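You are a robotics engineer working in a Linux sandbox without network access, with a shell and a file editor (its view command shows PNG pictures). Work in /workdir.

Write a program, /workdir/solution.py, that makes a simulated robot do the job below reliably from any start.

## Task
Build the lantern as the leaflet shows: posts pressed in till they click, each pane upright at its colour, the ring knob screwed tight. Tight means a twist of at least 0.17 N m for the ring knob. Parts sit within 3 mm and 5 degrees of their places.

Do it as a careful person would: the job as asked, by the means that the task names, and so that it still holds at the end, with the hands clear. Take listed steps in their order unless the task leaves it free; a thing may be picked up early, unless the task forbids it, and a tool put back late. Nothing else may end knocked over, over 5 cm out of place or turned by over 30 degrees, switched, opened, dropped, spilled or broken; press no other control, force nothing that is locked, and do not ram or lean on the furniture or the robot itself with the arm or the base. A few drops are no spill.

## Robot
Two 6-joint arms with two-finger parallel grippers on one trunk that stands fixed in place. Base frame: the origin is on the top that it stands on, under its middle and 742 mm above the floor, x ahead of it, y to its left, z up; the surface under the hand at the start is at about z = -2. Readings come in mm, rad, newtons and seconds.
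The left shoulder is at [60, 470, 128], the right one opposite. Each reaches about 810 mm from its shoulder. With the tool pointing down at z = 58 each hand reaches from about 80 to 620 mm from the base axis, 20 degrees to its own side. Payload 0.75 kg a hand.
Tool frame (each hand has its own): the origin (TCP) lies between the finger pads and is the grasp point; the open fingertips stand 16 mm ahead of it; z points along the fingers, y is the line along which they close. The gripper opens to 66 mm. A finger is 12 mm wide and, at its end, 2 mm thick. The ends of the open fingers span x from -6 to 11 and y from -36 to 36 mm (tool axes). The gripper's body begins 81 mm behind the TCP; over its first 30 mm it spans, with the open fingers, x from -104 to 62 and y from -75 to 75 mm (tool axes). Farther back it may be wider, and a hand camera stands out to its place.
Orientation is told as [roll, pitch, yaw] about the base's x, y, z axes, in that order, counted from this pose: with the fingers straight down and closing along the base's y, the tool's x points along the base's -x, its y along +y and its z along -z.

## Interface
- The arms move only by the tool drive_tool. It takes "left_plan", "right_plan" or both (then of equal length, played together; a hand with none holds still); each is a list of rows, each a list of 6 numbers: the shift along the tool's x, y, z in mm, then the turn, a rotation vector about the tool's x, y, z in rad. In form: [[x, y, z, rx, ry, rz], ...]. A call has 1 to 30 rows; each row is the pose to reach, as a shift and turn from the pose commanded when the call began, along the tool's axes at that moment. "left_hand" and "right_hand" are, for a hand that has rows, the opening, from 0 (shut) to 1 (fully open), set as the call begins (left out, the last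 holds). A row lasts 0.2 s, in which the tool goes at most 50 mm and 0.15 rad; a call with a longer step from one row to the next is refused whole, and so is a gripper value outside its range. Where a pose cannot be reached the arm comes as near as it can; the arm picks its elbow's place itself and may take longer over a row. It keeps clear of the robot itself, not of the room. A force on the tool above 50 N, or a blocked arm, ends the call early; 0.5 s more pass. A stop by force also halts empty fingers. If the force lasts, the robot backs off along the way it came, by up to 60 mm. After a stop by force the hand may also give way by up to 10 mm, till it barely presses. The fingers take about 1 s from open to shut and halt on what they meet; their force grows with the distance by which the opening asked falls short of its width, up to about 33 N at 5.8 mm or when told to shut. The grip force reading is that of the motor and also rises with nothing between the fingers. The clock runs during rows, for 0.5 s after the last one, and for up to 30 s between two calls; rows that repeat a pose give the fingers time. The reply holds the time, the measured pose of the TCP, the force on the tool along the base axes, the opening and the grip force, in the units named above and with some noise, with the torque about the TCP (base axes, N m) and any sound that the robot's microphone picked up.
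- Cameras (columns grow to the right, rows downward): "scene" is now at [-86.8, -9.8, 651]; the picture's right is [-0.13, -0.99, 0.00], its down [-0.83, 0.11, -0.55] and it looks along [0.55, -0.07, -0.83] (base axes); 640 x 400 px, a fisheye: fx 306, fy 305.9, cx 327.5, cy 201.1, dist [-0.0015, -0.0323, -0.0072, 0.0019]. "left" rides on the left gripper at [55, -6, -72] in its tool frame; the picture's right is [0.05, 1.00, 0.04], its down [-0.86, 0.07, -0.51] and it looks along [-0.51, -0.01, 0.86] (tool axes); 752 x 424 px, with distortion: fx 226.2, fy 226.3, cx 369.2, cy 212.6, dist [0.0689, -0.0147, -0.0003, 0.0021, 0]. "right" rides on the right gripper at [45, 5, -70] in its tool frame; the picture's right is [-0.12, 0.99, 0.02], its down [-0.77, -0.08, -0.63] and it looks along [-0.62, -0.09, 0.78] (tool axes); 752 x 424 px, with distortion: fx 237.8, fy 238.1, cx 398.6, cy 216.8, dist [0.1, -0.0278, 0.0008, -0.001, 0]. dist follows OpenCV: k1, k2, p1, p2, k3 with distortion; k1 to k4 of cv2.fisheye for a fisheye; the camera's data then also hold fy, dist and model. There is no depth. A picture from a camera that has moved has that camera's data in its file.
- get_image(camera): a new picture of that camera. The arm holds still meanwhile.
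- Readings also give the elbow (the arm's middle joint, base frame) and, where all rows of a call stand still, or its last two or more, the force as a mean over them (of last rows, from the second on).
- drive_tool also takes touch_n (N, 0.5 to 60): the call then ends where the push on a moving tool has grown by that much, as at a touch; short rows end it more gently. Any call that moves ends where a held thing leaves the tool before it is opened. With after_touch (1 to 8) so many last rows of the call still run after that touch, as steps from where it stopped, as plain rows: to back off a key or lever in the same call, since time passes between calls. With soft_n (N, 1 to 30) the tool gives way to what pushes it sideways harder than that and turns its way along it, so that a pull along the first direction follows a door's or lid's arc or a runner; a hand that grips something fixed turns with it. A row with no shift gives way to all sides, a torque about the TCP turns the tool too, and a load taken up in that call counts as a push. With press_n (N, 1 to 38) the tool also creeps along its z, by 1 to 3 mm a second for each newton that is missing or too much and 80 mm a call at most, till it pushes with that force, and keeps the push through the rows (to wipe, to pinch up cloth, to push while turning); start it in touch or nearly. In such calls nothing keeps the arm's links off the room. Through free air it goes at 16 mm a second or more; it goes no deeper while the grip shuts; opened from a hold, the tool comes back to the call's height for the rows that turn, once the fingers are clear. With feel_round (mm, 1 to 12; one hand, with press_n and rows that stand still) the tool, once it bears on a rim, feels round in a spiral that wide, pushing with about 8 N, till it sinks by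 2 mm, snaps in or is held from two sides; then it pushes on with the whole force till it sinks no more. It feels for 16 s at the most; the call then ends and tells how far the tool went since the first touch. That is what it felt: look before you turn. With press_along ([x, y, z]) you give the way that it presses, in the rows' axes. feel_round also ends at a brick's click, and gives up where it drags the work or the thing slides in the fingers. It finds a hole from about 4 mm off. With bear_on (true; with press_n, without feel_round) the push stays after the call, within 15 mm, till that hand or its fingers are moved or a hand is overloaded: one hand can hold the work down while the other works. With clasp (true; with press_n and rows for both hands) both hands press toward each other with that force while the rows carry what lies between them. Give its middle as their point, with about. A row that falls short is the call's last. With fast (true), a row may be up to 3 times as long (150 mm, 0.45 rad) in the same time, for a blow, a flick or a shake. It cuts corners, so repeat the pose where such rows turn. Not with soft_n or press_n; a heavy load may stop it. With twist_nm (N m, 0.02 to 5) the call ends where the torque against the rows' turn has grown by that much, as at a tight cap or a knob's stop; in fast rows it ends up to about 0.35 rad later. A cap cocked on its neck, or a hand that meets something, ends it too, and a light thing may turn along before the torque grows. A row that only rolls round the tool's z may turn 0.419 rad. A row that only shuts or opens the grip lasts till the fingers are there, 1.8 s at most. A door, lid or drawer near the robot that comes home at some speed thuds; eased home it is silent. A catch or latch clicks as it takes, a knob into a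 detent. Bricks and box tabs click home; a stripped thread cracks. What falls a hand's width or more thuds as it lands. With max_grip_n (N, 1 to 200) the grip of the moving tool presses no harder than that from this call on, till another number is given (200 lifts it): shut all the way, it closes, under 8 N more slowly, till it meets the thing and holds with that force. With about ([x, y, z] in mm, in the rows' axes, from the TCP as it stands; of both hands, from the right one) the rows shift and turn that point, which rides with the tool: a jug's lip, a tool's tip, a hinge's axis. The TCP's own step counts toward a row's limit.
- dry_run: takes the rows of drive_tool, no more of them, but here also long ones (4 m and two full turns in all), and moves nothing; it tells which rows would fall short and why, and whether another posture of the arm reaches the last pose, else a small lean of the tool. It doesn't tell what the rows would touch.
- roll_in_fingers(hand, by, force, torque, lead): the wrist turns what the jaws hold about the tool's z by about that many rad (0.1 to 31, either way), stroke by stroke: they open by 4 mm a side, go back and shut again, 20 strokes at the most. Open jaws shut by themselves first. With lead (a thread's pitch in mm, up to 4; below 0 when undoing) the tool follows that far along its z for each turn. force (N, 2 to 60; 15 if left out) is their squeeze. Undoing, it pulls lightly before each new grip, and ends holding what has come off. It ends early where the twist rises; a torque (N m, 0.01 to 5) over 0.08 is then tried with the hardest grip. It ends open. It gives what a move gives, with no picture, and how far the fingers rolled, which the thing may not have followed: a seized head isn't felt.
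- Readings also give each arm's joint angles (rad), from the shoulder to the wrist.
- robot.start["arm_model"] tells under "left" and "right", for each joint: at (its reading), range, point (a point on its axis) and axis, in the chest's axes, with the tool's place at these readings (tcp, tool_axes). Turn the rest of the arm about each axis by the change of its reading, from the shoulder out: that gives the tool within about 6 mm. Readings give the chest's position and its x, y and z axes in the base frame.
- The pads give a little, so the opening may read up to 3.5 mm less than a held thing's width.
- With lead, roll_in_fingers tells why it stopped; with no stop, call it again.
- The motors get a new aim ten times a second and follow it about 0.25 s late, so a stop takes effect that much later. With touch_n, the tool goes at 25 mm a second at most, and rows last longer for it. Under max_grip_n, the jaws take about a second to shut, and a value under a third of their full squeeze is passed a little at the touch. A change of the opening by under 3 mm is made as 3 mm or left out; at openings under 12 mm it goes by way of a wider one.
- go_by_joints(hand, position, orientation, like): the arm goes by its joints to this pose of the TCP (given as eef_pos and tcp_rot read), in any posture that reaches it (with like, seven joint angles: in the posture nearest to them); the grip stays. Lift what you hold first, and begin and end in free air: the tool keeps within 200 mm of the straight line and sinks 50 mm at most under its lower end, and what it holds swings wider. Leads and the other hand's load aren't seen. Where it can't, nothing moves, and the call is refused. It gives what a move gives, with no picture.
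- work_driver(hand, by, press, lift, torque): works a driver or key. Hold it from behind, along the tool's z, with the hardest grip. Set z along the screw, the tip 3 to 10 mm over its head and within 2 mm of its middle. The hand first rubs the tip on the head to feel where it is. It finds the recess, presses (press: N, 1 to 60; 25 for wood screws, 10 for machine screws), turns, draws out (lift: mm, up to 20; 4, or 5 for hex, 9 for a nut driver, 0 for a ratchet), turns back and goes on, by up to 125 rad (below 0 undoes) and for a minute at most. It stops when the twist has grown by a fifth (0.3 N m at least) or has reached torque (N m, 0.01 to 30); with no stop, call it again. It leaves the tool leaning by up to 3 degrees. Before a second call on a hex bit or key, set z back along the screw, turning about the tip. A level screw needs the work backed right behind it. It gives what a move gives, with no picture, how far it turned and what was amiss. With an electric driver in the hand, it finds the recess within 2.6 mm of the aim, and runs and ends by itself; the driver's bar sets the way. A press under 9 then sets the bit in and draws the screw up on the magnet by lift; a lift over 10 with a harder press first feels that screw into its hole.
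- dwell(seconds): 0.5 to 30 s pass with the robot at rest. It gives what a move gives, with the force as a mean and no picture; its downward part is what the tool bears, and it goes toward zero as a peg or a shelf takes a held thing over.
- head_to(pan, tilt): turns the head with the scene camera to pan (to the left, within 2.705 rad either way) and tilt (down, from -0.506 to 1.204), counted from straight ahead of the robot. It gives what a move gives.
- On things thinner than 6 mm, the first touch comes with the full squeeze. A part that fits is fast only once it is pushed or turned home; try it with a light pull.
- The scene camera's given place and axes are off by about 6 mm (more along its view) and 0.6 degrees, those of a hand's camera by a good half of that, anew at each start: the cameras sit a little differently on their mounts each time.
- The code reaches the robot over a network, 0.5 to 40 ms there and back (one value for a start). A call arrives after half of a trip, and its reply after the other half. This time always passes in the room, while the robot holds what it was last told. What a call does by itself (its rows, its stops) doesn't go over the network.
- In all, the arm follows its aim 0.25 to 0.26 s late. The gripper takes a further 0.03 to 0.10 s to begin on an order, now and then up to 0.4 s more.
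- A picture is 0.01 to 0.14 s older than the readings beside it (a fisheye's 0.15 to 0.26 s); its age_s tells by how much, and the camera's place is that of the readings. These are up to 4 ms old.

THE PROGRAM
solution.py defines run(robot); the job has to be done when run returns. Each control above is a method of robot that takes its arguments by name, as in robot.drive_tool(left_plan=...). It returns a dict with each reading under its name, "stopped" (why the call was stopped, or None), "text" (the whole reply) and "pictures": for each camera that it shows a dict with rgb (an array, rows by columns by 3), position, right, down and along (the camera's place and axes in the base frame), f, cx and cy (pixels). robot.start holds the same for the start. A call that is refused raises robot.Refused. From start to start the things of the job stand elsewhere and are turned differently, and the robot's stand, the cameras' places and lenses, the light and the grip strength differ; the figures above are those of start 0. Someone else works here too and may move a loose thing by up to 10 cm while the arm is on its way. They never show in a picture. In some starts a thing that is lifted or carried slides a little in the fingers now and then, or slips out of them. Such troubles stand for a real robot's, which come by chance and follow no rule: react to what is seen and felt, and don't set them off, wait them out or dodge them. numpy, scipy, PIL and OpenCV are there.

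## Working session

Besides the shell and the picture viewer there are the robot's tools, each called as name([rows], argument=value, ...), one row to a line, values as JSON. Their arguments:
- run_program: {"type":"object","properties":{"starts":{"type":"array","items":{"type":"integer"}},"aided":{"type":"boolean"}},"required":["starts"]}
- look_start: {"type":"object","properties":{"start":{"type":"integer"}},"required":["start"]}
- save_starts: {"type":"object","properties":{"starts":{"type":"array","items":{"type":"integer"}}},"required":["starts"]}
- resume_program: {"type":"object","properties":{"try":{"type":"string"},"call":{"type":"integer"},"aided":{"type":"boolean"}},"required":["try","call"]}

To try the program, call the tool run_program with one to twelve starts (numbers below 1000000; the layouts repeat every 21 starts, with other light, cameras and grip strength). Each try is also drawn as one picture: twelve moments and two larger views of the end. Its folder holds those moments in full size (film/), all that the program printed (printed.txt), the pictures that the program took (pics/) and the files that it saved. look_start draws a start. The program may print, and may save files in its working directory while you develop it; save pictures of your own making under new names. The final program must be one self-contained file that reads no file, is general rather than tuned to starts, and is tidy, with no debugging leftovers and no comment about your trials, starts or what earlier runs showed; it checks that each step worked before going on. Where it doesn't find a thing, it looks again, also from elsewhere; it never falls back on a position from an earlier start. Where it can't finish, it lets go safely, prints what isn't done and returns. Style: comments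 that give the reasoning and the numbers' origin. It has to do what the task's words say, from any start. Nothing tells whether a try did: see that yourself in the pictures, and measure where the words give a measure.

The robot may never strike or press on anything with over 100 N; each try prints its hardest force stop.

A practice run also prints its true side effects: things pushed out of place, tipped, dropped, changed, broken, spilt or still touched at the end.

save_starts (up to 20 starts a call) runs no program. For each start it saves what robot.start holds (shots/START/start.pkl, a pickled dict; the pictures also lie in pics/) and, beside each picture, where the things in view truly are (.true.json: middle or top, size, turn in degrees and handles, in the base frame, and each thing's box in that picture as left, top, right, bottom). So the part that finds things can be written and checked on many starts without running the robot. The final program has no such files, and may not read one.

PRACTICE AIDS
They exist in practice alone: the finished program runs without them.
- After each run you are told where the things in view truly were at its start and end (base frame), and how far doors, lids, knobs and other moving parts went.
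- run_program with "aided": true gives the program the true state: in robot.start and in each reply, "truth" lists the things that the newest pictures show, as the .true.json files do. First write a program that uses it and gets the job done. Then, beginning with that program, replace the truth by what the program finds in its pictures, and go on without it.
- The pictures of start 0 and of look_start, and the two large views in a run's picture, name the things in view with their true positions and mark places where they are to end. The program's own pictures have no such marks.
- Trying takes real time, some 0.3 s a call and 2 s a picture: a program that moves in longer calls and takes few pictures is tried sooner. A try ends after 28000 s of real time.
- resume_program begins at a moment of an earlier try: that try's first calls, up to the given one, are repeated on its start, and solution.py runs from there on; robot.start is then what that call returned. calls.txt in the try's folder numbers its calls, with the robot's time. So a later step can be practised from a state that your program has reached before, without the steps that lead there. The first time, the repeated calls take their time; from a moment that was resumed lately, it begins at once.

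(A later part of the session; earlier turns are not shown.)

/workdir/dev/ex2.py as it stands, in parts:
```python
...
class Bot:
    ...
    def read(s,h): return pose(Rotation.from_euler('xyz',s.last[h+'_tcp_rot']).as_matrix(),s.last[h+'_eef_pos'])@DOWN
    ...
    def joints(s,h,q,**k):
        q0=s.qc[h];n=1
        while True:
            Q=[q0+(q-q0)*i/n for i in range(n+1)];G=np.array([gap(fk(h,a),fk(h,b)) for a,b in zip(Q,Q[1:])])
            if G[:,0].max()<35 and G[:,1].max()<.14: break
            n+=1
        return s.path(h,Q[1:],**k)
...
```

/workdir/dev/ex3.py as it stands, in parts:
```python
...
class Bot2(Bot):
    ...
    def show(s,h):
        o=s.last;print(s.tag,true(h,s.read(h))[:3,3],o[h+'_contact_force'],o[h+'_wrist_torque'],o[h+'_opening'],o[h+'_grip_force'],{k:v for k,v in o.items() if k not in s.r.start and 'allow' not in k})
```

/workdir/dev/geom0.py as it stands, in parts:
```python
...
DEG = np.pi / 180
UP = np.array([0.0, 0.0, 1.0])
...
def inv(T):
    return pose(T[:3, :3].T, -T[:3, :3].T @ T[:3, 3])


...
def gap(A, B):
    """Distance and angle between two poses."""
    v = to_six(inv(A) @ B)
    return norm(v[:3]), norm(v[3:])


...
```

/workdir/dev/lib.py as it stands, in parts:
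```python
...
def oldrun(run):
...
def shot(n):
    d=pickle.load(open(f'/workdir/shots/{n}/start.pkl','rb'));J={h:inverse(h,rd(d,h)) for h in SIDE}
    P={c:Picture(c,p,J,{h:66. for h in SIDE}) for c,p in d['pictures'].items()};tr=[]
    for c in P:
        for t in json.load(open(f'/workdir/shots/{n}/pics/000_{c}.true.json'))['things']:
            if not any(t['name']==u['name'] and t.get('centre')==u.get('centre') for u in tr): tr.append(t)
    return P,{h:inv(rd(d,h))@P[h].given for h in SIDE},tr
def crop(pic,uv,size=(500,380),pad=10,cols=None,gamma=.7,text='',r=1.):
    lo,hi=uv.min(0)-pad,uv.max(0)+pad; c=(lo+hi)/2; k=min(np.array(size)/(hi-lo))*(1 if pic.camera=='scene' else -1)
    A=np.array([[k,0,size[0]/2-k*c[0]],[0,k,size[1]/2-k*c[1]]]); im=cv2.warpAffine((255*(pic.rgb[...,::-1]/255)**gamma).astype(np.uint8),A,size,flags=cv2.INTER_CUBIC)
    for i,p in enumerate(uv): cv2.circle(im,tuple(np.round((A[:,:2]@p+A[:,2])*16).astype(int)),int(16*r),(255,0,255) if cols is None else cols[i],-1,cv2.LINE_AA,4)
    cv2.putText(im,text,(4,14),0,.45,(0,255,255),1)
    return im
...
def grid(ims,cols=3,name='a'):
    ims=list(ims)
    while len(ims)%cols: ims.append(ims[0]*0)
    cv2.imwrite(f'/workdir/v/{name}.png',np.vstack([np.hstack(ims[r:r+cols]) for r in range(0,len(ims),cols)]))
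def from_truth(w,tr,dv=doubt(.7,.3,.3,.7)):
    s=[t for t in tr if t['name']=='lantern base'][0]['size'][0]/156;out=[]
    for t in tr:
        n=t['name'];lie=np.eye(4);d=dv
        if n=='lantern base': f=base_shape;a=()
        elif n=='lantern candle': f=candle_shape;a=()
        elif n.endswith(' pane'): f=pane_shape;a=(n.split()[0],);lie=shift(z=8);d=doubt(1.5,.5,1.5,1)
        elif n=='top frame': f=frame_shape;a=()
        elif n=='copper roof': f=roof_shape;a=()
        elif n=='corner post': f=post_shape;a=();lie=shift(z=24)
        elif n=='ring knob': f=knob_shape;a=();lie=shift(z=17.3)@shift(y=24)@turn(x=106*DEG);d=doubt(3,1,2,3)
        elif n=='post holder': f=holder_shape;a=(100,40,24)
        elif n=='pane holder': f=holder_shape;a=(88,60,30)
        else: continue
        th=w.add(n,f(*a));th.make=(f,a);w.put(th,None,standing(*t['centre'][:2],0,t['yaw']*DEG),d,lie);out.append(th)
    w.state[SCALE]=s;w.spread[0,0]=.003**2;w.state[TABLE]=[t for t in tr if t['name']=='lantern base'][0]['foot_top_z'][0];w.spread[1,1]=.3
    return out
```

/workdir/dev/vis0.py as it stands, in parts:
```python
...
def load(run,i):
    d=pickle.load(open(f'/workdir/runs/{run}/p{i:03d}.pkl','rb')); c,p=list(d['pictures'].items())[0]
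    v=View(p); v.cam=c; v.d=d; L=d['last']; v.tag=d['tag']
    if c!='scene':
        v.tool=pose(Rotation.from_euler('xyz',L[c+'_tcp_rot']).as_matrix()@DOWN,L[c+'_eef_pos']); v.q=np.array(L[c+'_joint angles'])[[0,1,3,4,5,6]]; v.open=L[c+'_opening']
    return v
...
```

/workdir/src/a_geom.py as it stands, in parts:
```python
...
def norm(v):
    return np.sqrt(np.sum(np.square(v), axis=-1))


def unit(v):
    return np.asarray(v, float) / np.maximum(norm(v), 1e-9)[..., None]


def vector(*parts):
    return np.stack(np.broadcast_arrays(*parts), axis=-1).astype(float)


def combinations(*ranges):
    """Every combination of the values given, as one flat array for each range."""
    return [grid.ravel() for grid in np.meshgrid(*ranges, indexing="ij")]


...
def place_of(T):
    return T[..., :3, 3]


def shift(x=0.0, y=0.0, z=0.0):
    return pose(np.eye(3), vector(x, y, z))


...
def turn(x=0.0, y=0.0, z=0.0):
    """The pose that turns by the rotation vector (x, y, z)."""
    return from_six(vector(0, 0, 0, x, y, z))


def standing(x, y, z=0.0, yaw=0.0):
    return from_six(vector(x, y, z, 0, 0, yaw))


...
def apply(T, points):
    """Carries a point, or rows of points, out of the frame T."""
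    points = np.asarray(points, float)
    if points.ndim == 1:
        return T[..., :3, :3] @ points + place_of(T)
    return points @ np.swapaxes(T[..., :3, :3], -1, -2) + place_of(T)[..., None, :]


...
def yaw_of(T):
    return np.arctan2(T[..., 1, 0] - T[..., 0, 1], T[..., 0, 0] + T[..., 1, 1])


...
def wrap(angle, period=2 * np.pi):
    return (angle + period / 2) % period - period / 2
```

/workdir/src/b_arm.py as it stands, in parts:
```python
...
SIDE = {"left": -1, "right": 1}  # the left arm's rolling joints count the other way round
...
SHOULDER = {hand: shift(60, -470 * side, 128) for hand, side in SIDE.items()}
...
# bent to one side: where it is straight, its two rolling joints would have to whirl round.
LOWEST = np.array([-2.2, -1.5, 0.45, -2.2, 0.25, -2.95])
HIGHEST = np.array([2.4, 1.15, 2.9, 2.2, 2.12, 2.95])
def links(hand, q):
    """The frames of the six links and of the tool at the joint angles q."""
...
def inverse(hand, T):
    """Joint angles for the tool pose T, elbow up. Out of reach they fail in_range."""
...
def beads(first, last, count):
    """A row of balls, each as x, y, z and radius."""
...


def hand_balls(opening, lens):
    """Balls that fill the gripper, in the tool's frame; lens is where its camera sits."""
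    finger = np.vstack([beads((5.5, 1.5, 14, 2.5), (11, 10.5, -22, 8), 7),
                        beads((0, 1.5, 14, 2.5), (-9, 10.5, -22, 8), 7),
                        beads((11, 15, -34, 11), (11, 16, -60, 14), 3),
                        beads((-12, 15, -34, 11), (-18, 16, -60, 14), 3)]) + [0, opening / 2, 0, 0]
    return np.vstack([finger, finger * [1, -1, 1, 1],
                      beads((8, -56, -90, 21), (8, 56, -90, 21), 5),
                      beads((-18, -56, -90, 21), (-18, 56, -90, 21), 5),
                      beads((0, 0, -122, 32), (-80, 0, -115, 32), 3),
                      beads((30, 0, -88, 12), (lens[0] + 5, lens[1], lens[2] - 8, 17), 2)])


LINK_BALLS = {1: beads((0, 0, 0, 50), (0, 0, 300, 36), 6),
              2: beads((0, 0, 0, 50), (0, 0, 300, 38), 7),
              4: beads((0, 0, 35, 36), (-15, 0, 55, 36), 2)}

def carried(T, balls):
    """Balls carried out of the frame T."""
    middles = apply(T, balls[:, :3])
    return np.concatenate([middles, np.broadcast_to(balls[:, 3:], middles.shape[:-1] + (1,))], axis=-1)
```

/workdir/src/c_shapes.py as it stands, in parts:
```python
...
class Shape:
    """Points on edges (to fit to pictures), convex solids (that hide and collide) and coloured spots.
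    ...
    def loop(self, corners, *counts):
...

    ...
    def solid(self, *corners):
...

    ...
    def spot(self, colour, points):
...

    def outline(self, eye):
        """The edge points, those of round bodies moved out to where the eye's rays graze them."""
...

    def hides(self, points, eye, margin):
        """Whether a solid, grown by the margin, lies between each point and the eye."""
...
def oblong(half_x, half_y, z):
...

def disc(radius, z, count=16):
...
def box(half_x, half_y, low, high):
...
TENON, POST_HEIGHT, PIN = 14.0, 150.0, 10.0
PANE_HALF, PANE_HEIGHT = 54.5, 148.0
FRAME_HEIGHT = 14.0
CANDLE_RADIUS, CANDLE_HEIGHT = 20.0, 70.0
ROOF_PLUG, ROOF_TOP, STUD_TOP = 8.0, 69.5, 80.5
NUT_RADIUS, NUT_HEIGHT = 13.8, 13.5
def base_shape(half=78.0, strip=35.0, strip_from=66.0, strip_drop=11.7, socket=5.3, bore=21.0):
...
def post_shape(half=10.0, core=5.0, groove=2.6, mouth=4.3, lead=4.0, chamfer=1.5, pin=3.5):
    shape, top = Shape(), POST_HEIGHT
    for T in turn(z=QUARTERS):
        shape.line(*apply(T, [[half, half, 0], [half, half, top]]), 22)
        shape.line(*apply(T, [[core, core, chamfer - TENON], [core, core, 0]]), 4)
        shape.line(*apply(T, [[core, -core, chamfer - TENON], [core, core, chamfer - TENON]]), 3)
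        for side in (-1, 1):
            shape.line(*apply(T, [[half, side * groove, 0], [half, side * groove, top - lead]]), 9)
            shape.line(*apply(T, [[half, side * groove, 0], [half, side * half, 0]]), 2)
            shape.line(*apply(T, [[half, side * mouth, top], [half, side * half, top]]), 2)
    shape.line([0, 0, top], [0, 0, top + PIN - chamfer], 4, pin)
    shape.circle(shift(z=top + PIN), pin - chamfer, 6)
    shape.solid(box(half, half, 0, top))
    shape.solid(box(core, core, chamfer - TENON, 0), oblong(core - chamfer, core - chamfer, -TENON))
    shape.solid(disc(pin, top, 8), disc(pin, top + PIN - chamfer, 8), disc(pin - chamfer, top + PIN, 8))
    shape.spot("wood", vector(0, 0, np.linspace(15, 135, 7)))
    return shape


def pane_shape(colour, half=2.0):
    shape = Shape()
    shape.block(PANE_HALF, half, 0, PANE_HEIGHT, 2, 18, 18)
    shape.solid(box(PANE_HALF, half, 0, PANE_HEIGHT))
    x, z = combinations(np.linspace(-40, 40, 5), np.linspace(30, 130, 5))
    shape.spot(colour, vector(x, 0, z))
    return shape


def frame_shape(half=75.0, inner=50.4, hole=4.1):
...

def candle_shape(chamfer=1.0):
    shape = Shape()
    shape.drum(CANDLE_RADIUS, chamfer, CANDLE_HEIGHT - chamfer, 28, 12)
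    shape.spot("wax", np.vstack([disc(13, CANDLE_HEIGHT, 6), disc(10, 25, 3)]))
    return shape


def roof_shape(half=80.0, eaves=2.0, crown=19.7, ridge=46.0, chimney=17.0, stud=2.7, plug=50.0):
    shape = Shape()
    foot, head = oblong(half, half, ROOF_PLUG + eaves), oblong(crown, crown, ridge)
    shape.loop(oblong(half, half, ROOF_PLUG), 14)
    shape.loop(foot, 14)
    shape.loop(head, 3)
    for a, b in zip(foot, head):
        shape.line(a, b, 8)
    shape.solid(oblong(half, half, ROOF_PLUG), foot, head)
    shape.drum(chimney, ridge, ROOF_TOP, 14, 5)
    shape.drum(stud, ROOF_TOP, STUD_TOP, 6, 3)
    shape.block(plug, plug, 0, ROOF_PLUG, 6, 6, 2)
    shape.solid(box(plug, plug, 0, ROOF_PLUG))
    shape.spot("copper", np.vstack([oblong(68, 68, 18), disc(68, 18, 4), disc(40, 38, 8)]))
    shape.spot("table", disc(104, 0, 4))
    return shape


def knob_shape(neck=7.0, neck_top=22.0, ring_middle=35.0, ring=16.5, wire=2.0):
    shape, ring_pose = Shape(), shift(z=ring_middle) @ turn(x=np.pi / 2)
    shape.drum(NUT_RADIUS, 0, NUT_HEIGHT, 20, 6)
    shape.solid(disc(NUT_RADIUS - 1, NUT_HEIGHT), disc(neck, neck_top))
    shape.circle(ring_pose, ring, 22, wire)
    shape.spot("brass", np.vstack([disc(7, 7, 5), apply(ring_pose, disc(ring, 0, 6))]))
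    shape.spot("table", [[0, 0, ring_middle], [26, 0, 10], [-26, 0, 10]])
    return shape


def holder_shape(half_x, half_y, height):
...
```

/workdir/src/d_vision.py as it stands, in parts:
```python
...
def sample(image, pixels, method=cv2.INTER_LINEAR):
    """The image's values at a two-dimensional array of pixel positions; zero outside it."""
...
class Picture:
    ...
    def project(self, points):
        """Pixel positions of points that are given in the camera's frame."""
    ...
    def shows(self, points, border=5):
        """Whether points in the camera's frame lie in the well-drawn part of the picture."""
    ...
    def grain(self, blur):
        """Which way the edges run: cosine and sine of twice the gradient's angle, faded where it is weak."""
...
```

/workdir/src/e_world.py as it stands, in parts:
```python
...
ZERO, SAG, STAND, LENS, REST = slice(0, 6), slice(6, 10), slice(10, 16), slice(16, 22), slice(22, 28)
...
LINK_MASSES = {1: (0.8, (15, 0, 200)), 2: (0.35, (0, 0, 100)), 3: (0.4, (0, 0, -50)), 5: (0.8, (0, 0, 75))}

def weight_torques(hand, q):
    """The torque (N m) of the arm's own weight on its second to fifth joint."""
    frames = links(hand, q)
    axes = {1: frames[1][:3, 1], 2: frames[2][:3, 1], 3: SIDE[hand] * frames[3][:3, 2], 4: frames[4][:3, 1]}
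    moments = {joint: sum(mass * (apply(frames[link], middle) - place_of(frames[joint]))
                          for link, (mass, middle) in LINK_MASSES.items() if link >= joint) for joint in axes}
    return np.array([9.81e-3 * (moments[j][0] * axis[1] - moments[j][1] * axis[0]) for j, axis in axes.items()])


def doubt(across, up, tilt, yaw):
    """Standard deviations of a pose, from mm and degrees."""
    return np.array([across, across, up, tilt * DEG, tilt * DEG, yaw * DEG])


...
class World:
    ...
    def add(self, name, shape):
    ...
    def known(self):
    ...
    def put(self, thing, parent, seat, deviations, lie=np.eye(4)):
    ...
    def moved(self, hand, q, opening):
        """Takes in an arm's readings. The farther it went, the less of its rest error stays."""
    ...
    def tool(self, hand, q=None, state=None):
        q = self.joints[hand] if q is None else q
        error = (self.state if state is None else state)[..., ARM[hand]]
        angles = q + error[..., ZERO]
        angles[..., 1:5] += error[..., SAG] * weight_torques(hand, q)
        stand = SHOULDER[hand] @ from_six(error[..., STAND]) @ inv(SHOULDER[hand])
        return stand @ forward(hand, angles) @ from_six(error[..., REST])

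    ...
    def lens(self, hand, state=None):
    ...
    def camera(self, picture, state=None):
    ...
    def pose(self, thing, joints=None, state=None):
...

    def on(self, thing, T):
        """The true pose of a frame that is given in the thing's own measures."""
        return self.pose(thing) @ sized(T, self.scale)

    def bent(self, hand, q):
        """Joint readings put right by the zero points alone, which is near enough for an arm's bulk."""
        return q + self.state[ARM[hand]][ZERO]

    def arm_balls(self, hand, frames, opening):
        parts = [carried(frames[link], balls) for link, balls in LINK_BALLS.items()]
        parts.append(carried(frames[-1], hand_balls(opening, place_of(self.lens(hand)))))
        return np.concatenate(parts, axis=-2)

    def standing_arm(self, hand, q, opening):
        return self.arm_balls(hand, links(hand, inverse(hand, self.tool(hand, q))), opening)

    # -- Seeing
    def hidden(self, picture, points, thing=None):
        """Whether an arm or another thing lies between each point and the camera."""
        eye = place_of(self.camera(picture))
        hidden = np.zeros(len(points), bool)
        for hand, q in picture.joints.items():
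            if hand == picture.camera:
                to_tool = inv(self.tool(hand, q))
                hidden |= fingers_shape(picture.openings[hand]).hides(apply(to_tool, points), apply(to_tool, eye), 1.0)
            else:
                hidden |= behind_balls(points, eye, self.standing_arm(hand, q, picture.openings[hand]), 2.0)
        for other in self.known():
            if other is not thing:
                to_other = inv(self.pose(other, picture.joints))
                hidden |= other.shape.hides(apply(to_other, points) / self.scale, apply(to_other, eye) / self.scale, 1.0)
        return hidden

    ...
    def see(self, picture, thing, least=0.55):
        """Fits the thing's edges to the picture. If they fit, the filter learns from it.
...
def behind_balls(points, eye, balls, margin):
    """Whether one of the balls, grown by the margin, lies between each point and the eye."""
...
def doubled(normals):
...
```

View /workdir/v/a.png

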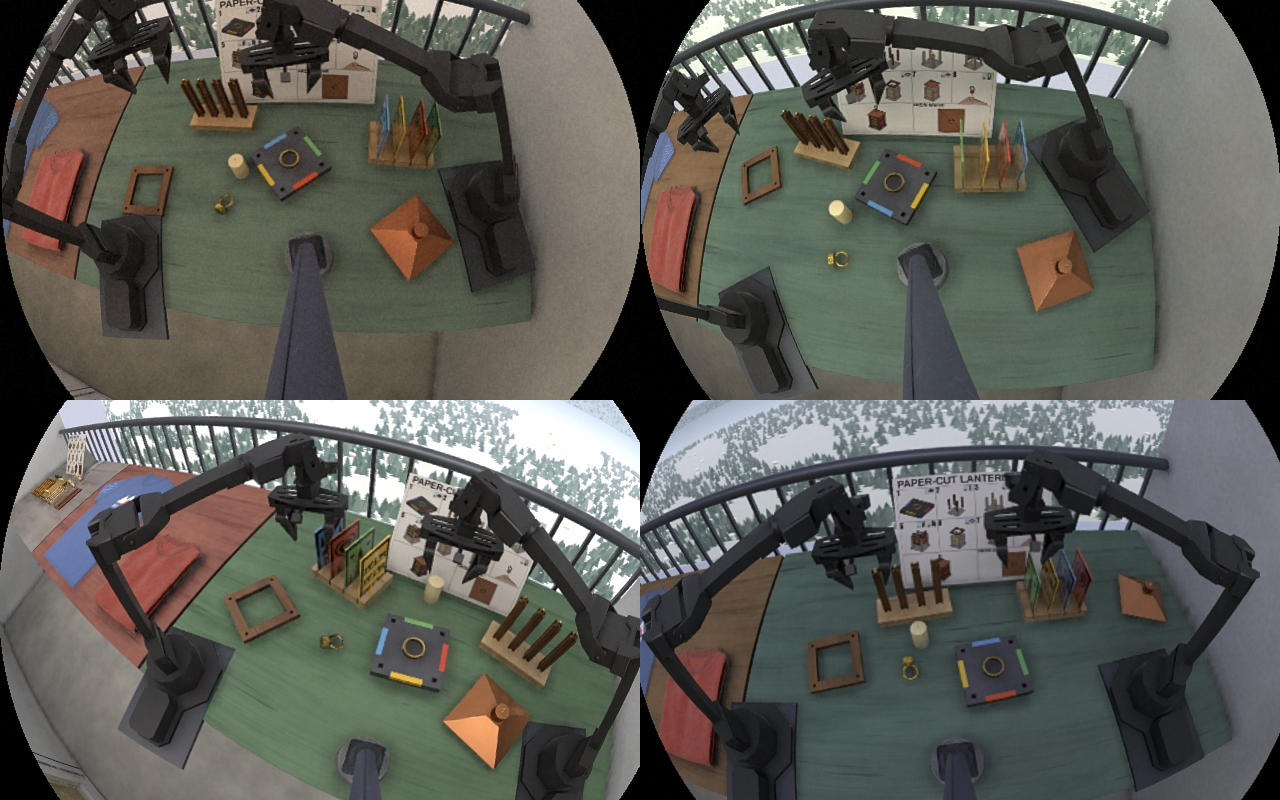

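```bash
cd /workdir/dev && python - <<'E'
s=open('../src/e_world.py').read()
a=s.index('def weight_torques');b=s.index('def doubt')
s=s[:a]+'''def weight_torques(hand, q):
    """The torque (N m) of the arm's own weight on each joint."""
    frames, torques = links(hand, q), []
    for joint, axis in enumerate((2, 1, 1, 2, 1, 2)):
        moment = sum(mass * (apply(frames[link], middle) - place_of(frames[joint]))
                     for link, (mass, middle) in LINK_MASSES.items() if link >= joint)
        sign = SIDE[hand] if axis == 2 else 1
        torques.append(9.81e-3 * sign * np.sum(np.cross(UP, moment) * frames[joint][..., :3, axis], axis=-1))
    return vector(*torques)


'''+s[b:]
s=s.replace("error[..., SAG] * weight_torques(hand, q)","error[..., SAG] * weight_torques(hand, q)[..., 1:5]")
open('../src/e_world.py','w').write(s)
s=open('../src/c_shapes.py').read()
s=s.replace('def candle_shape(chamfer=1.0):','def candle_shape(dome=5.0):').replace('''CANDLE_RADIUS, chamfer, CANDLE_HEIGHT - chamfer, 28, 12)
''','''CANDLE_RADIUS, 0, CANDLE_HEIGHT - dome, 28, 12)
    shape.solid(disc(CANDLE_RADIUS - 1, CANDLE_HEIGHT - dome), disc(3, CANDLE_HEIGHT))
''').replace('ring_middle=35.0, ring=16.5, wire=2.0','ring_middle=34.9, ring=16.5, wire=1.5').replace('crown=19.7, ridge=46.0','crown=20.0, ridge=45.6').replace('8.0, 69.5, 80.5','8.0, 69.3, 80.0').replace('54.5, 148.0','54.4, 148.0').replace('pin=3.5','pin=3.4')
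open('../src/c_shapes.py','w').write(s)
E
cat > t17.py <<'E'
from lib import *
for run in '005_start0 005_start1 005_start3 005_start5 005_start12 005_start23 006_start0 006_start5'.split():
    L=pickle.load(open(f'/workdir/runs/{run}/log.pkl','rb'));h='left' if run[2]=='5' else 'right';L=[r for r in L if r['h']==h]
    C=np.array([inverse(h,r['cmd']) for r in L]);Q=np.array([inverse(h,r['read']) for r in L]);G=weight_torques(h,Q);o=[]
    for j in range(6):
        A=[];y=[];d=0
        for i in range(3,len(L)):
            dd=C[i,j]-C[i-1,j]
            if abs(dd)>1e-6: d=np.sign(dd)*(abs(dd)>.05)
            if d and (i+1==len(L) or norm(C[i+1]-C[i])>1e-6): A.append([d,G[i,j]]);y.append(1e3*(C[i,j]-Q[i,j]))
        A=np.array(A);y=np.array(y);x=np.linalg.lstsq(A,y,rcond=1e-6)[0];o.append(f'{x[0]:5.1f} {x[1]:5.1f} ±{np.std(y-A@x):3.1f}')
    print(run[4:].ljust(8),len(y),' |'.join(o))
print(G.mean(0),G.std(0))
E
python t17.py
```

```text
start0   24   2.2   0.0 ±4.3 | 11.8  -2.8 ±8.0 |  6.3  -1.6 ±15.7 |  6.7  -0.2 ±3.2 |  1.4 -13.8 ±9.0 |  3.5   0.0 ±5.2
start1   25   1.6   0.0 ±3.1 | 13.7  -2.4 ±8.5 |  6.3  -2.1 ±13.5 |  4.9 -19.1 ±3.6 |  5.6 -14.9 ±7.3 |  4.1   0.0 ±4.0
start3   24   0.6   0.0 ±3.1 | 13.8  -2.9 ±3.9 |  9.1  -1.2 ±9.0 |  5.5 -15.5 ±3.5 |  4.1 -13.9 ±6.4 |  2.7   0.0 ±4.9
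start5   25   2.6   0.0 ±3.0 | 11.9  -2.3 ±5.6 | 12.5  -2.9 ±10.3 |  4.5 -25.0 ±3.2 |  3.3   1.0 ±6.2 |  3.7  -0.0 ±4.1
start12  24   1.1   0.0 ±3.5 | 15.2  -2.7 ±7.1 |  9.2  -1.8 ±12.4 |  5.1 -15.1 ±3.0 |  5.3  -5.4 ±6.6 |  2.3   0.0 ±4.5
start23  24   1.3   0.0 ±2.1 | 14.1  -2.7 ±3.7 |  9.4  -2.3 ±5.6 |  5.0 -20.1 ±3.6 |  6.1   0.9 ±3.7 |  3.5  -0.0 ±4.1
start0   27   1.4   0.0 ±5.4 | 11.2  -2.8 ±3.9 | 10.6  -2.0 ±5.1 |  5.5 -11.9 ±2.6 |  5.3  13.6 ±4.0 |  4.5   0.0 ±5.9
start5   28   1.1   0.0 ±3.6 | 10.7  -2.6 ±5.1 |  9.8  -2.2 ±5.5 |  4.7  -4.7 ±2.0 |  7.8  -7.6 ±3.5 |  4.8   0.0 ±4.4
[ 0.    4.5   3.42 -0.01  0.03  0.  ] [0.   1.01 0.32 0.08 0.08 0.  ]
```

```bash
cd /workdir/dev && cat > t18.py <<'E'
from lib import *
ims=[]
for n in (0,5,9,19,20,30):
    S,m,tr=shot(n);w=World(m);TH=from_truth(w,tr);L=[t for t in tr if 'leaflet' in t['name']][0];print(n,np.array(L['size'])/w.scale,L['yaw'],L['tilt'],[t['name'] for t in tr if not any(k in t['name'] for k in('lantern','pane','post','frame','roof','knob'))])
    p=S['scene']
    for h in SIDE: w.moved(h,p.joints[h],66)
    [w.see(p,t,.65) for t in TH if t.name in('lantern base','top frame','copper roof','post holder')]
    T=standing(*L['centre'][:2],w.table,L['yaw']*DEG);a,b,c=np.array(L['size']);sh=Shape();sh.loop(np.array([[a/2,-b/2,0],[-a/2,-b/2,0],[-a/2,b*.45,c],[a/2,b*.45,c]]),20)
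    X=apply(T,sh.points);im=crop(p,p.project(apply(inv(w.camera(p)),X)),pad=30);ims.append(im)
P,m=oldrun('009_start5');S,m,tr=shot(5);w=World(m);TH=from_truth(w,tr)
w.state[ARM['left']]=pickle.load(open('/tmp/005_start5.pkl','rb'))[0][ARM['left']];st=pickle.load(open('/tmp/006_start5.pkl','rb'))[0];w.state[ARM['right']]=st[ARM['right']];w.state[SCENE]=st[SCENE]
def balls(p,B,**k):
    C=inv(w.camera(p));X=apply(C,B[:,:3]);u=unit(np.cross(X,[0,1,0]));v=unit(np.cross(X,u));a=np.arange(24)*np.pi/12
    U=(X[:,None]+B[:,3,None,None]*(u[:,None]*np.cos(a)[:,None]+v[:,None]*np.sin(a)[:,None])).reshape(-1,3);U=U[p.shows(U)&~behind_balls(U*3,np.zeros(3),np.c_[X,B[:,3]*.95],0)]
    return crop(p,p.project(U),gamma=.5,**k)
ims=ims[:3]
for i in(0,1,2,3,8): ims.append(balls(P[i],w.standing_arm('left',P[i].joints['left'],P[i].openings['left'])))
p=S['scene'];ims.append(balls(p,w.standing_arm('left',p.joints['left'],66)));ims.append(balls(p,w.standing_arm('right',p.joints['right'],66)))
POLE=np.vstack([beads((0,0,0,52),(0,0,30,40),2),beads((0,0,60,28),(-120,0,600,28),14)])
ims.append(balls(p,POLE,pad=30))
P,m=oldrun('004_start0');S,m,tr=shot(0);w=World(m);TH=from_truth(w,tr);w.state=pickle.load(open('/tmp/004_start0.pkl','rb'))[0];ims.append(balls(P[15],POLE,pad=30))
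grid(ims)
E
python t18.py
```

```text
0 [475.58 217.75 300.08] -86.0 0 []
5 [436.16 199.51 274.86] -93.0 0 []
9 [374.78 172.17 236.85] -100.0 0 []
19 [457.39 210.12 288.65] -101.0 0 []
20 [426.83 195.   269.75] -120.0 0 []
30 [374.78 172.17 236.85] -100.0 0 []
```

View /workdir/v/a.png

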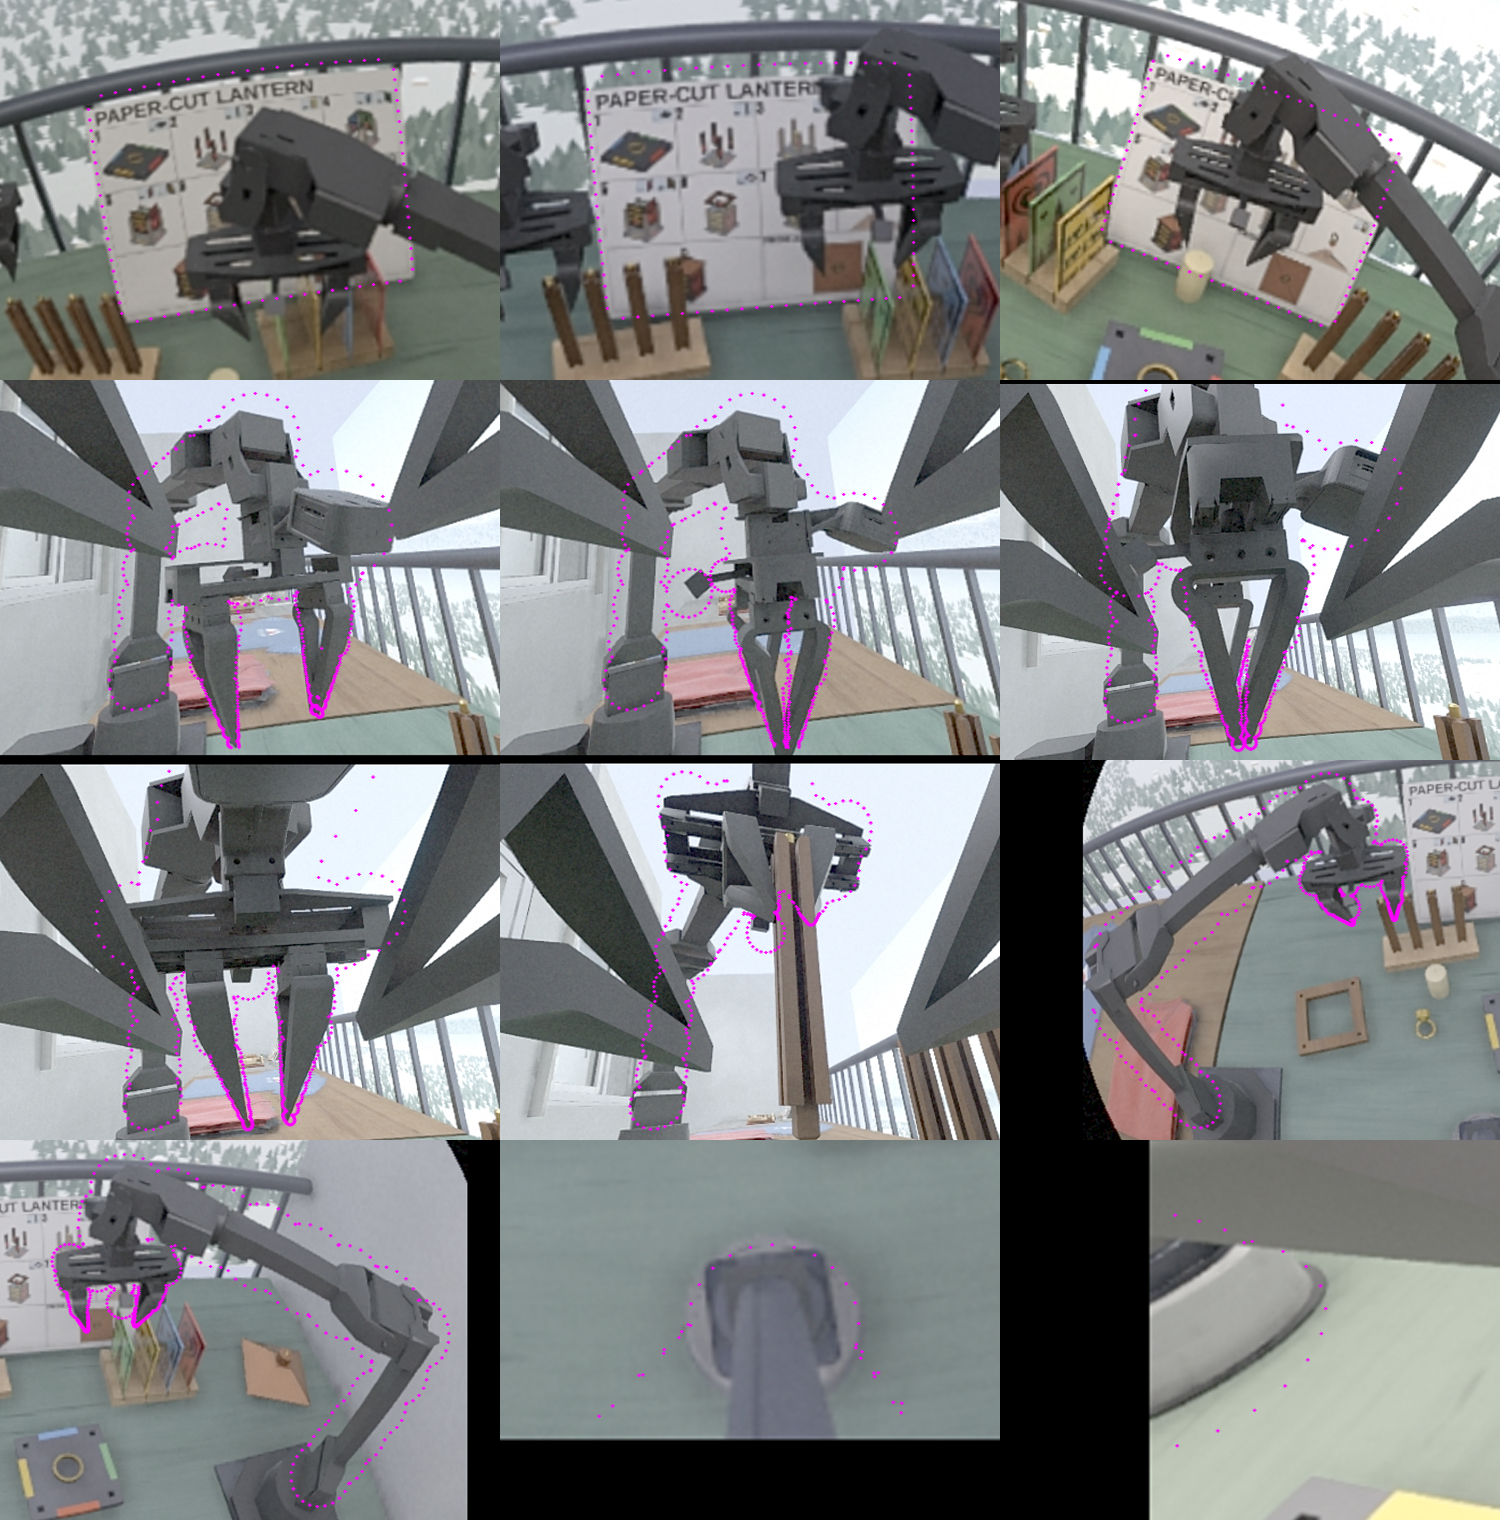

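```bash
cd /workdir && cat >> src/c_shapes.py <<'E'
def leaflet_shape(half=210.0, depth=193.0, height=266.0):
    """The board leans back along y. Its size varies apart from the kit's, so its solid is made larger."""
    shape = Shape()
    shape.loop(np.array([[half, 0, 0], [-half, 0, 0], [-half, depth, height], [half, depth, height]]), 20)
    shape.solid(oblong(half + 20, depth / 2 + 12, 0) + [0, depth / 2, 0], oblong(half + 20, 8, height + 18) + [0, depth + 8, 0])
    x, up = combinations(np.linspace(15 - half, half - 15, 6), np.linspace(0.08, 0.8, 4))
    shape.spot("paper", vector(x, up * depth, up * height))
    shape.spot("table", vector(np.linspace(-half, half, 8), -15, 0))
    return shape


def stand_shape():
    """The robot's foot and the two arms' plates and turrets, in the base frame."""
    shape = Shape()
    shape.solid(disc(56, -10), disc(56, 45))
    for shoulder in SHOULDER.values():
        shape.solid(box(150, 102, -10, 20) + [12, shoulder[1, 3], 0])
        shape.solid(box(112, 55, 0, 80) + [3, shoulder[1, 3], 0])
    return shape


E
python - <<'E'
s=open('/workdir/src/b_arm.py').read()
s=s.replace('[-2.2, -1.5, 0.45','[-2.2, -0.8, 0.45').replace('beads((0, 0, 0, 50), (0, 0, 300, 36), 6)','beads((0, 0, 60, 44), (0, 0, 300, 32), 6)').replace('beads((0, 0, 0, 50), (0, 0, 300, 38), 7)','beads((0, 0, 0, 46), (0, 0, 300, 35), 8)').replace('(-80, 0, -115, 32)','(-80, 0, -120, 30)').replace('beads((30, 0, -88, 12), (lens[0] + 5, lens[1], lens[2] - 8, 17), 2)','beads((32, 0, -88, 10), (lens[0] + 5, lens[1], lens[2] - 10, 15), 2)')
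s=s.replace('''

def carried''','''POLE_BALLS = beads((0, 0, 60, 32), (-140, 0, 620, 40), 15)  # the pole that carries the head


def carried''')
open('/workdir/src/b_arm.py','w').write(s)
s=open('/workdir/src/e_world.py').read()
a=s.index('    def bent(');b=s.index('    def arm_balls')
s=s[:a]+s[b:]
s=s.replace('''    def on(self, thing, T):''','''    def size(self, thing):
        return self.scale if thing.scaled else 1.0

    def held(self, hand):
        return next((thing for thing in self.known() if thing.parent == hand), None)

    def on(self, thing, T):''')
s=s.replace('''    def standing_arm(self, hand, q, opening):
        return self.arm_balls(hand, links(hand, inverse(hand, self.tool(hand, q))), opening)
''','''    def posture(self, hand, q=None):
        """The joint angles at which a flawless arm would have its tool where this one truly has it."""
        return inverse(hand, self.tool(hand, q))

    def standing_arm(self, hand, q, opening):
        return self.arm_balls(hand, links(hand, self.posture(hand, q)), opening)
''')
s=s.replace('''                to_other = inv(self.pose(other, picture.joints))
                hidden |= other.shape.hides(apply(to_other, points) / self.scale, apply(to_other, eye) / self.scale, 1.0)''','''                to_other, size = inv(self.pose(other, picture.joints)), self.size(other)
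                hidden |= other.shape.hides(apply(to_other, points) / size, apply(to_other, eye) / size, 1.0)''')
open('/workdir/src/e_world.py','w').write(s)
E
cat > src/f_find.py <<'E'
# ----------------------------------------------------------------------------
# Finding a thing anywhere on the table, by its colours and then its edges
# ----------------------------------------------------------------------------

# Each material's redness, yellowness and brightness as logarithms of ratios, less the table's.
# Taken against the table they hardly change with the light or the camera.
TINTS = {"table": (0, 0, 0), "slate": (0.15, -0.09, -0.08), "wood": (0.44, 0.32, 0.03),
         "shaded wood": (0.46, 0.44, -0.6), "pine": (0.34, 0.3, 0.22), "copper": (0.51, 0.4, 0.1),
         "brass": (0.31, 0.58, 0.12), "wax": (0.22, 0.22, 0.68), "paper": (0.2, -0.01, 0.5),
         "red": (0.92, 0.5, 0.13), "green": (-0.12, 0.21, 0.32), "blue": (-0.14, -0.42, 0.45),
         "yellow": (0.34, 0.79, 0.42)}
TABLE_AREA = (-260, 660), (-760, 600)  # all that the arms can reach


def tints(world, picture):
    """The picture's colours in the terms of TINTS."""
    red, green, blue = np.moveaxis(np.log(cv2.GaussianBlur(picture.rgb, (0, 0), 0.7) + 12), 2, 0)
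    image = np.dstack([red - green, (red + green) / 2 - blue, (red + green + blue) / 3])
    ground = vector(*combinations(np.arange(-50, 500, 15), np.arange(-500, 500, 15)), world.table)
    in_camera = apply(inv(world.camera(picture)), ground)
    seen = picture.shows(in_camera) & ~world.hidden(picture, ground)
    values = sample(image, picture.project(in_camera[seen])[None])[0] if seen.any() else image.reshape(-1, 3)
    return image - np.median(values[values[:, 0] <= np.percentile(values[:, 0], 75)], axis=0)


def likeness(values, material):
    """From 0 to 1, how like the material the colours are. Strong colours vary more than pale ones."""
    tint = np.array(TINTS[material])
    width = np.array([0.07, 0.09, 0.4]) + [0.09, 0.12, 0] * norm(tint[:2])
    return np.exp(-0.5 * np.sum(((values - tint) / width) ** 2, axis=-1)).astype(np.float32)


def merged(parts):
    """One shape to search for, out of (shape, pose) pairs."""
    whole = Shape()
    for shape, T in parts:
        sharp = shape.radii == 0
        whole.edge(apply(T, shape.points[sharp]), shape.ways[sharp] @ T[:3, :3].T)
        for radius in set(shape.radii[shape.radii > 0]):
            whole.edge(apply(T, shape.points[shape.radii == radius]), shape.ways[shape.radii == radius] @ T[:3, :3].T, radius)
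        for material, points in shape.spots.items():
            whole.spot(material, apply(T, points))
    return whole


def unexplained(world, picture):
    """A mask that is zero where known things show."""
    mask = np.ones(picture.rgb.shape[:2], np.float32)
    for thing in world.known():
        corners = apply(inv(world.camera(picture)) @ world.pose(thing), thing.shape.corners * world.scale)
        if thing.scaled and np.all(corners[:, 2] > 10):
            cv2.fillConvexPoly(mask, cv2.convexHull(picture.project(corners).round().astype(np.int32)), 0)
    return mask


def likely_seats(world, picture, shape, scale, period, area=TABLE_AREA):
    """Where on the table the shape may stand: (colour score, edge score, pose), the likeliest first."""
    image, mask = tints(world, picture), unexplained(world, picture)
    maps = {material: likeness(image, material) * mask for material in shape.spots}
    to_camera = inv(world.camera(picture)) @ shift(z=world.table)
    chosen = RANDOM.permutation(len(shape.points))[:200]

    def colour_score(seats, blur):
        T = to_camera @ standing(seats[:, 0], seats[:, 1], 0, seats[:, 2])
        means = [sample(cv2.GaussianBlur(maps[material], (0, 0), blur), picture.project(apply(T, points * scale))).mean(axis=1)
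                 for material, points in shape.spots.items()]
        return np.exp(np.mean(np.log(np.array(means) + 0.01), axis=0))  # all its colours have to be there

    def edge_score(seats, blur):
        T = to_camera @ standing(seats[:, 0], seats[:, 1], 0, seats[:, 2])
        points = shape.outline(place_of(inv(T[0])) / scale)[chosen] * scale
        pixels = picture.project(apply(T, points))
        along = unit(picture.project(apply(T, points + shape.ways[chosen])) - pixels)
        return -np.mean(np.sum(sample(picture.grain(blur), pixels) * doubled(along), axis=2), axis=1)

    extent = norm(shape.points[:, :2]).max()
    step = 12 if extent > 60 else 7
    ground = vector(*combinations(np.arange(*area[0], step), np.arange(*area[1], step)), 0)
    ground = ground[picture.shows(apply(to_camera, ground))]
    if not len(ground):
        return []
    blur = float(np.clip(0.3 * step * picture.focal[0] / np.median(norm(apply(to_camera, ground))), 1, 6))
    layers = [ground + [0, 0, yaw] for yaw in np.arange(0, period, 2 * step / extent)]
    seats, scores = np.vstack(layers), np.concatenate([colour_score(layer, blur) for layer in layers])
    found = []
    for _ in range(24):
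        seat = seats[np.argmax(scores)]
        near = (norm(seats[:, :2] - seat[:2]) < 1.8 * step) & (abs(wrap(seats[:, 2] - seat[2], period)) < 3 * step / extent)
        scores[near] = 0
        for share, blur in ((1, 2.5), (0.7, 2), (0.5, 1.5), (0.3, 1.5), (0.2, 1), (0.1, 1)):
            tries = np.vstack([seat, seat + RANDOM.normal(size=(60, 3)) * share * step * np.array([0.6, 0.6, 1 / extent])])
            colour, edge = colour_score(tries, 0.6 * blur), edge_score(tries, blur)
            best = np.argmax(colour * edge)
            seat = tries[best]
        found.append((colour[best], edge[best], standing(seat[0], seat[1], 0, seat[2])))
    return sorted(found, key=lambda entry: -entry[0] * entry[1])


E
sed -i 's/shape.spot("wood", vector(0, 0, np.linspace(15, 135, 7)))/shape.spot("shaded wood", vector(0, 0, np.linspace(20, 135, 4)))/' src/c_shapes.py
python - <<'E'
s=open('/workdir/src/c_shapes.py').read()
s=s.replace('''    x, z = combinations(np.linspace(-40, 40, 5), np.linspace(30, 130, 5))
    shape.spot(colour, vector(x, 0, z))
''','').replace('def pane_shape(colour, half=2.0)','def pane_shape(half=2.0)')
open('/workdir/src/c_shapes.py','w').write(s)
s=open('/workdir/dev/lib.py').read().replace("a=(n.split()[0],);","a=();");open('/workdir/dev/lib.py','w').write(s)
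E
cat > dev/t19.py <<'E'
from lib import *
KL=shift(0,24,17.3)@turn(x=106*DEG);I=np.eye(4)
SP={'lantern base':(base_shape(),2*np.pi),'post holder':(merged([(holder_shape(100,40,24),I)]+[(post_shape(),shift(x,0,24)) for x in(-70.5,-23.5,23.5,70.5)]),np.pi),
'copper roof':(roof_shape(),np.pi/2),'top frame':(frame_shape(),np.pi/2),'pane holder':(merged([(holder_shape(88,60,30),I)]+[(pane_shape(),standing(x,0,8,np.pi/2)) for x in(-67.5,-22.5,22.5,67.5)]),np.pi),'lantern leaflet':(leaflet_shape(),2*np.pi),'lantern candle':(candle_shape(),.1),'ring knob':(merged([(knob_shape(),KL)]),2*np.pi)}
for n in map(int,sys.argv[1:]):
    S,m,tr=shot(n);w=World(m);p=S['scene'];o=[];t0=time.time()
    for h in SIDE: w.moved(h,p.joints[h],66)
    for k,(sh,per) in SP.items():
        c=likely_seats(w,p,sh,w.scale if 'leaf' not in k else 1,per);t=[t for t in tr if t['name']==k]
        if not t: continue
        t=t[0];T=c[0][2];e=apply(T,[0,96*('leaf' in k),0])[:2]-t['centre'][:2];alt=[a*b for a,b,U in c if gap(U,T)[0]>25]+[0]
        o.append(f"{k.replace('lantern ','')[:6]} {norm(e):.0f},{wrap(yaw_of(T)-t['yaw']*DEG,per)/DEG:.0f} c{c[0][0]*100:.0f} e{c[0][1]*100:.0f} a{100*alt[0]/c[0][0]/c[0][1]:.0f}")
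        if 'leaf' in k: continue
        th=w.add(k,{'post holder':holder_shape(100,40,24),'pane holder':holder_shape(88,60,30),'ring knob':knob_shape()}.get(k,sh));w.put(th,None,T,doubt(5,.2,.2,4),KL if 'knob' in k else I)
        if w.see(p,th) is not None: o[-1]+=f' m{th.match*100:.0f}'
    print(n,' | '.join(o),f'{time.time()-t0:.0f}s')
E
cd dev; python t19.py 0 1 2 3 4 5 6 7 8 9 > /tmp/o1 & python t19.py 10 11 12 13 14 15 16 17 18 19 20 > /tmp/o2; wait; cat /tmp/o1 /tmp/o2
```

```text
Traceback (most recent call last):
  File "/workdir/dev/t19.py", line 9, in <module>
    c=likely_seats(w,p,sh,w.scale if 'leaf' not in k else 1,per);t=[t for t in tr if t['name']==k]
  File "/workdir/src/f_find.py", line 59, in likely_seats
    maps = {material: likeness(image, material) * mask for material in shape.spots}
                      ~~~~~~~~^^^^^^^^^^^^^^^^^
  File "/workdir/src/f_find.py", line 29, in likeness
    width = np.array([0.07, 0.09, 0.4]) + [0.09, 0.12, 0] * norm(tint[:2])
                                          ~~~~~~~~~~~~~~~~^~~~~~~~~~~~~~~~
TypeError: can't multiply sequence by non-int of type 'numpy.float64'
Traceback (most recent call last):
  File "/workdir/dev/t19.py", line 9, in <module>
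    c=likely_seats(w,p,sh,w.scale if 'leaf' not in k else 1,per);t=[t for t in tr if t['name']==k]
  File "/workdir/src/f_find.py", line 59, in likely_seats
    maps = {material: likeness(image, material) * mask for material in shape.spots}
                      ~~~~~~~~^^^^^^^^^^^^^^^^^
  File "/workdir/src/f_find.py", line 29, in likeness
    width = np.array([0.07, 0.09, 0.4]) + [0.09, 0.12, 0] * norm(tint[:2])
                                          ~~~~~~~~~~~~~~~~^~~~~~~~~~~~~~~~
TypeError: can't multiply sequence by non-int of type 'numpy.float64'
```

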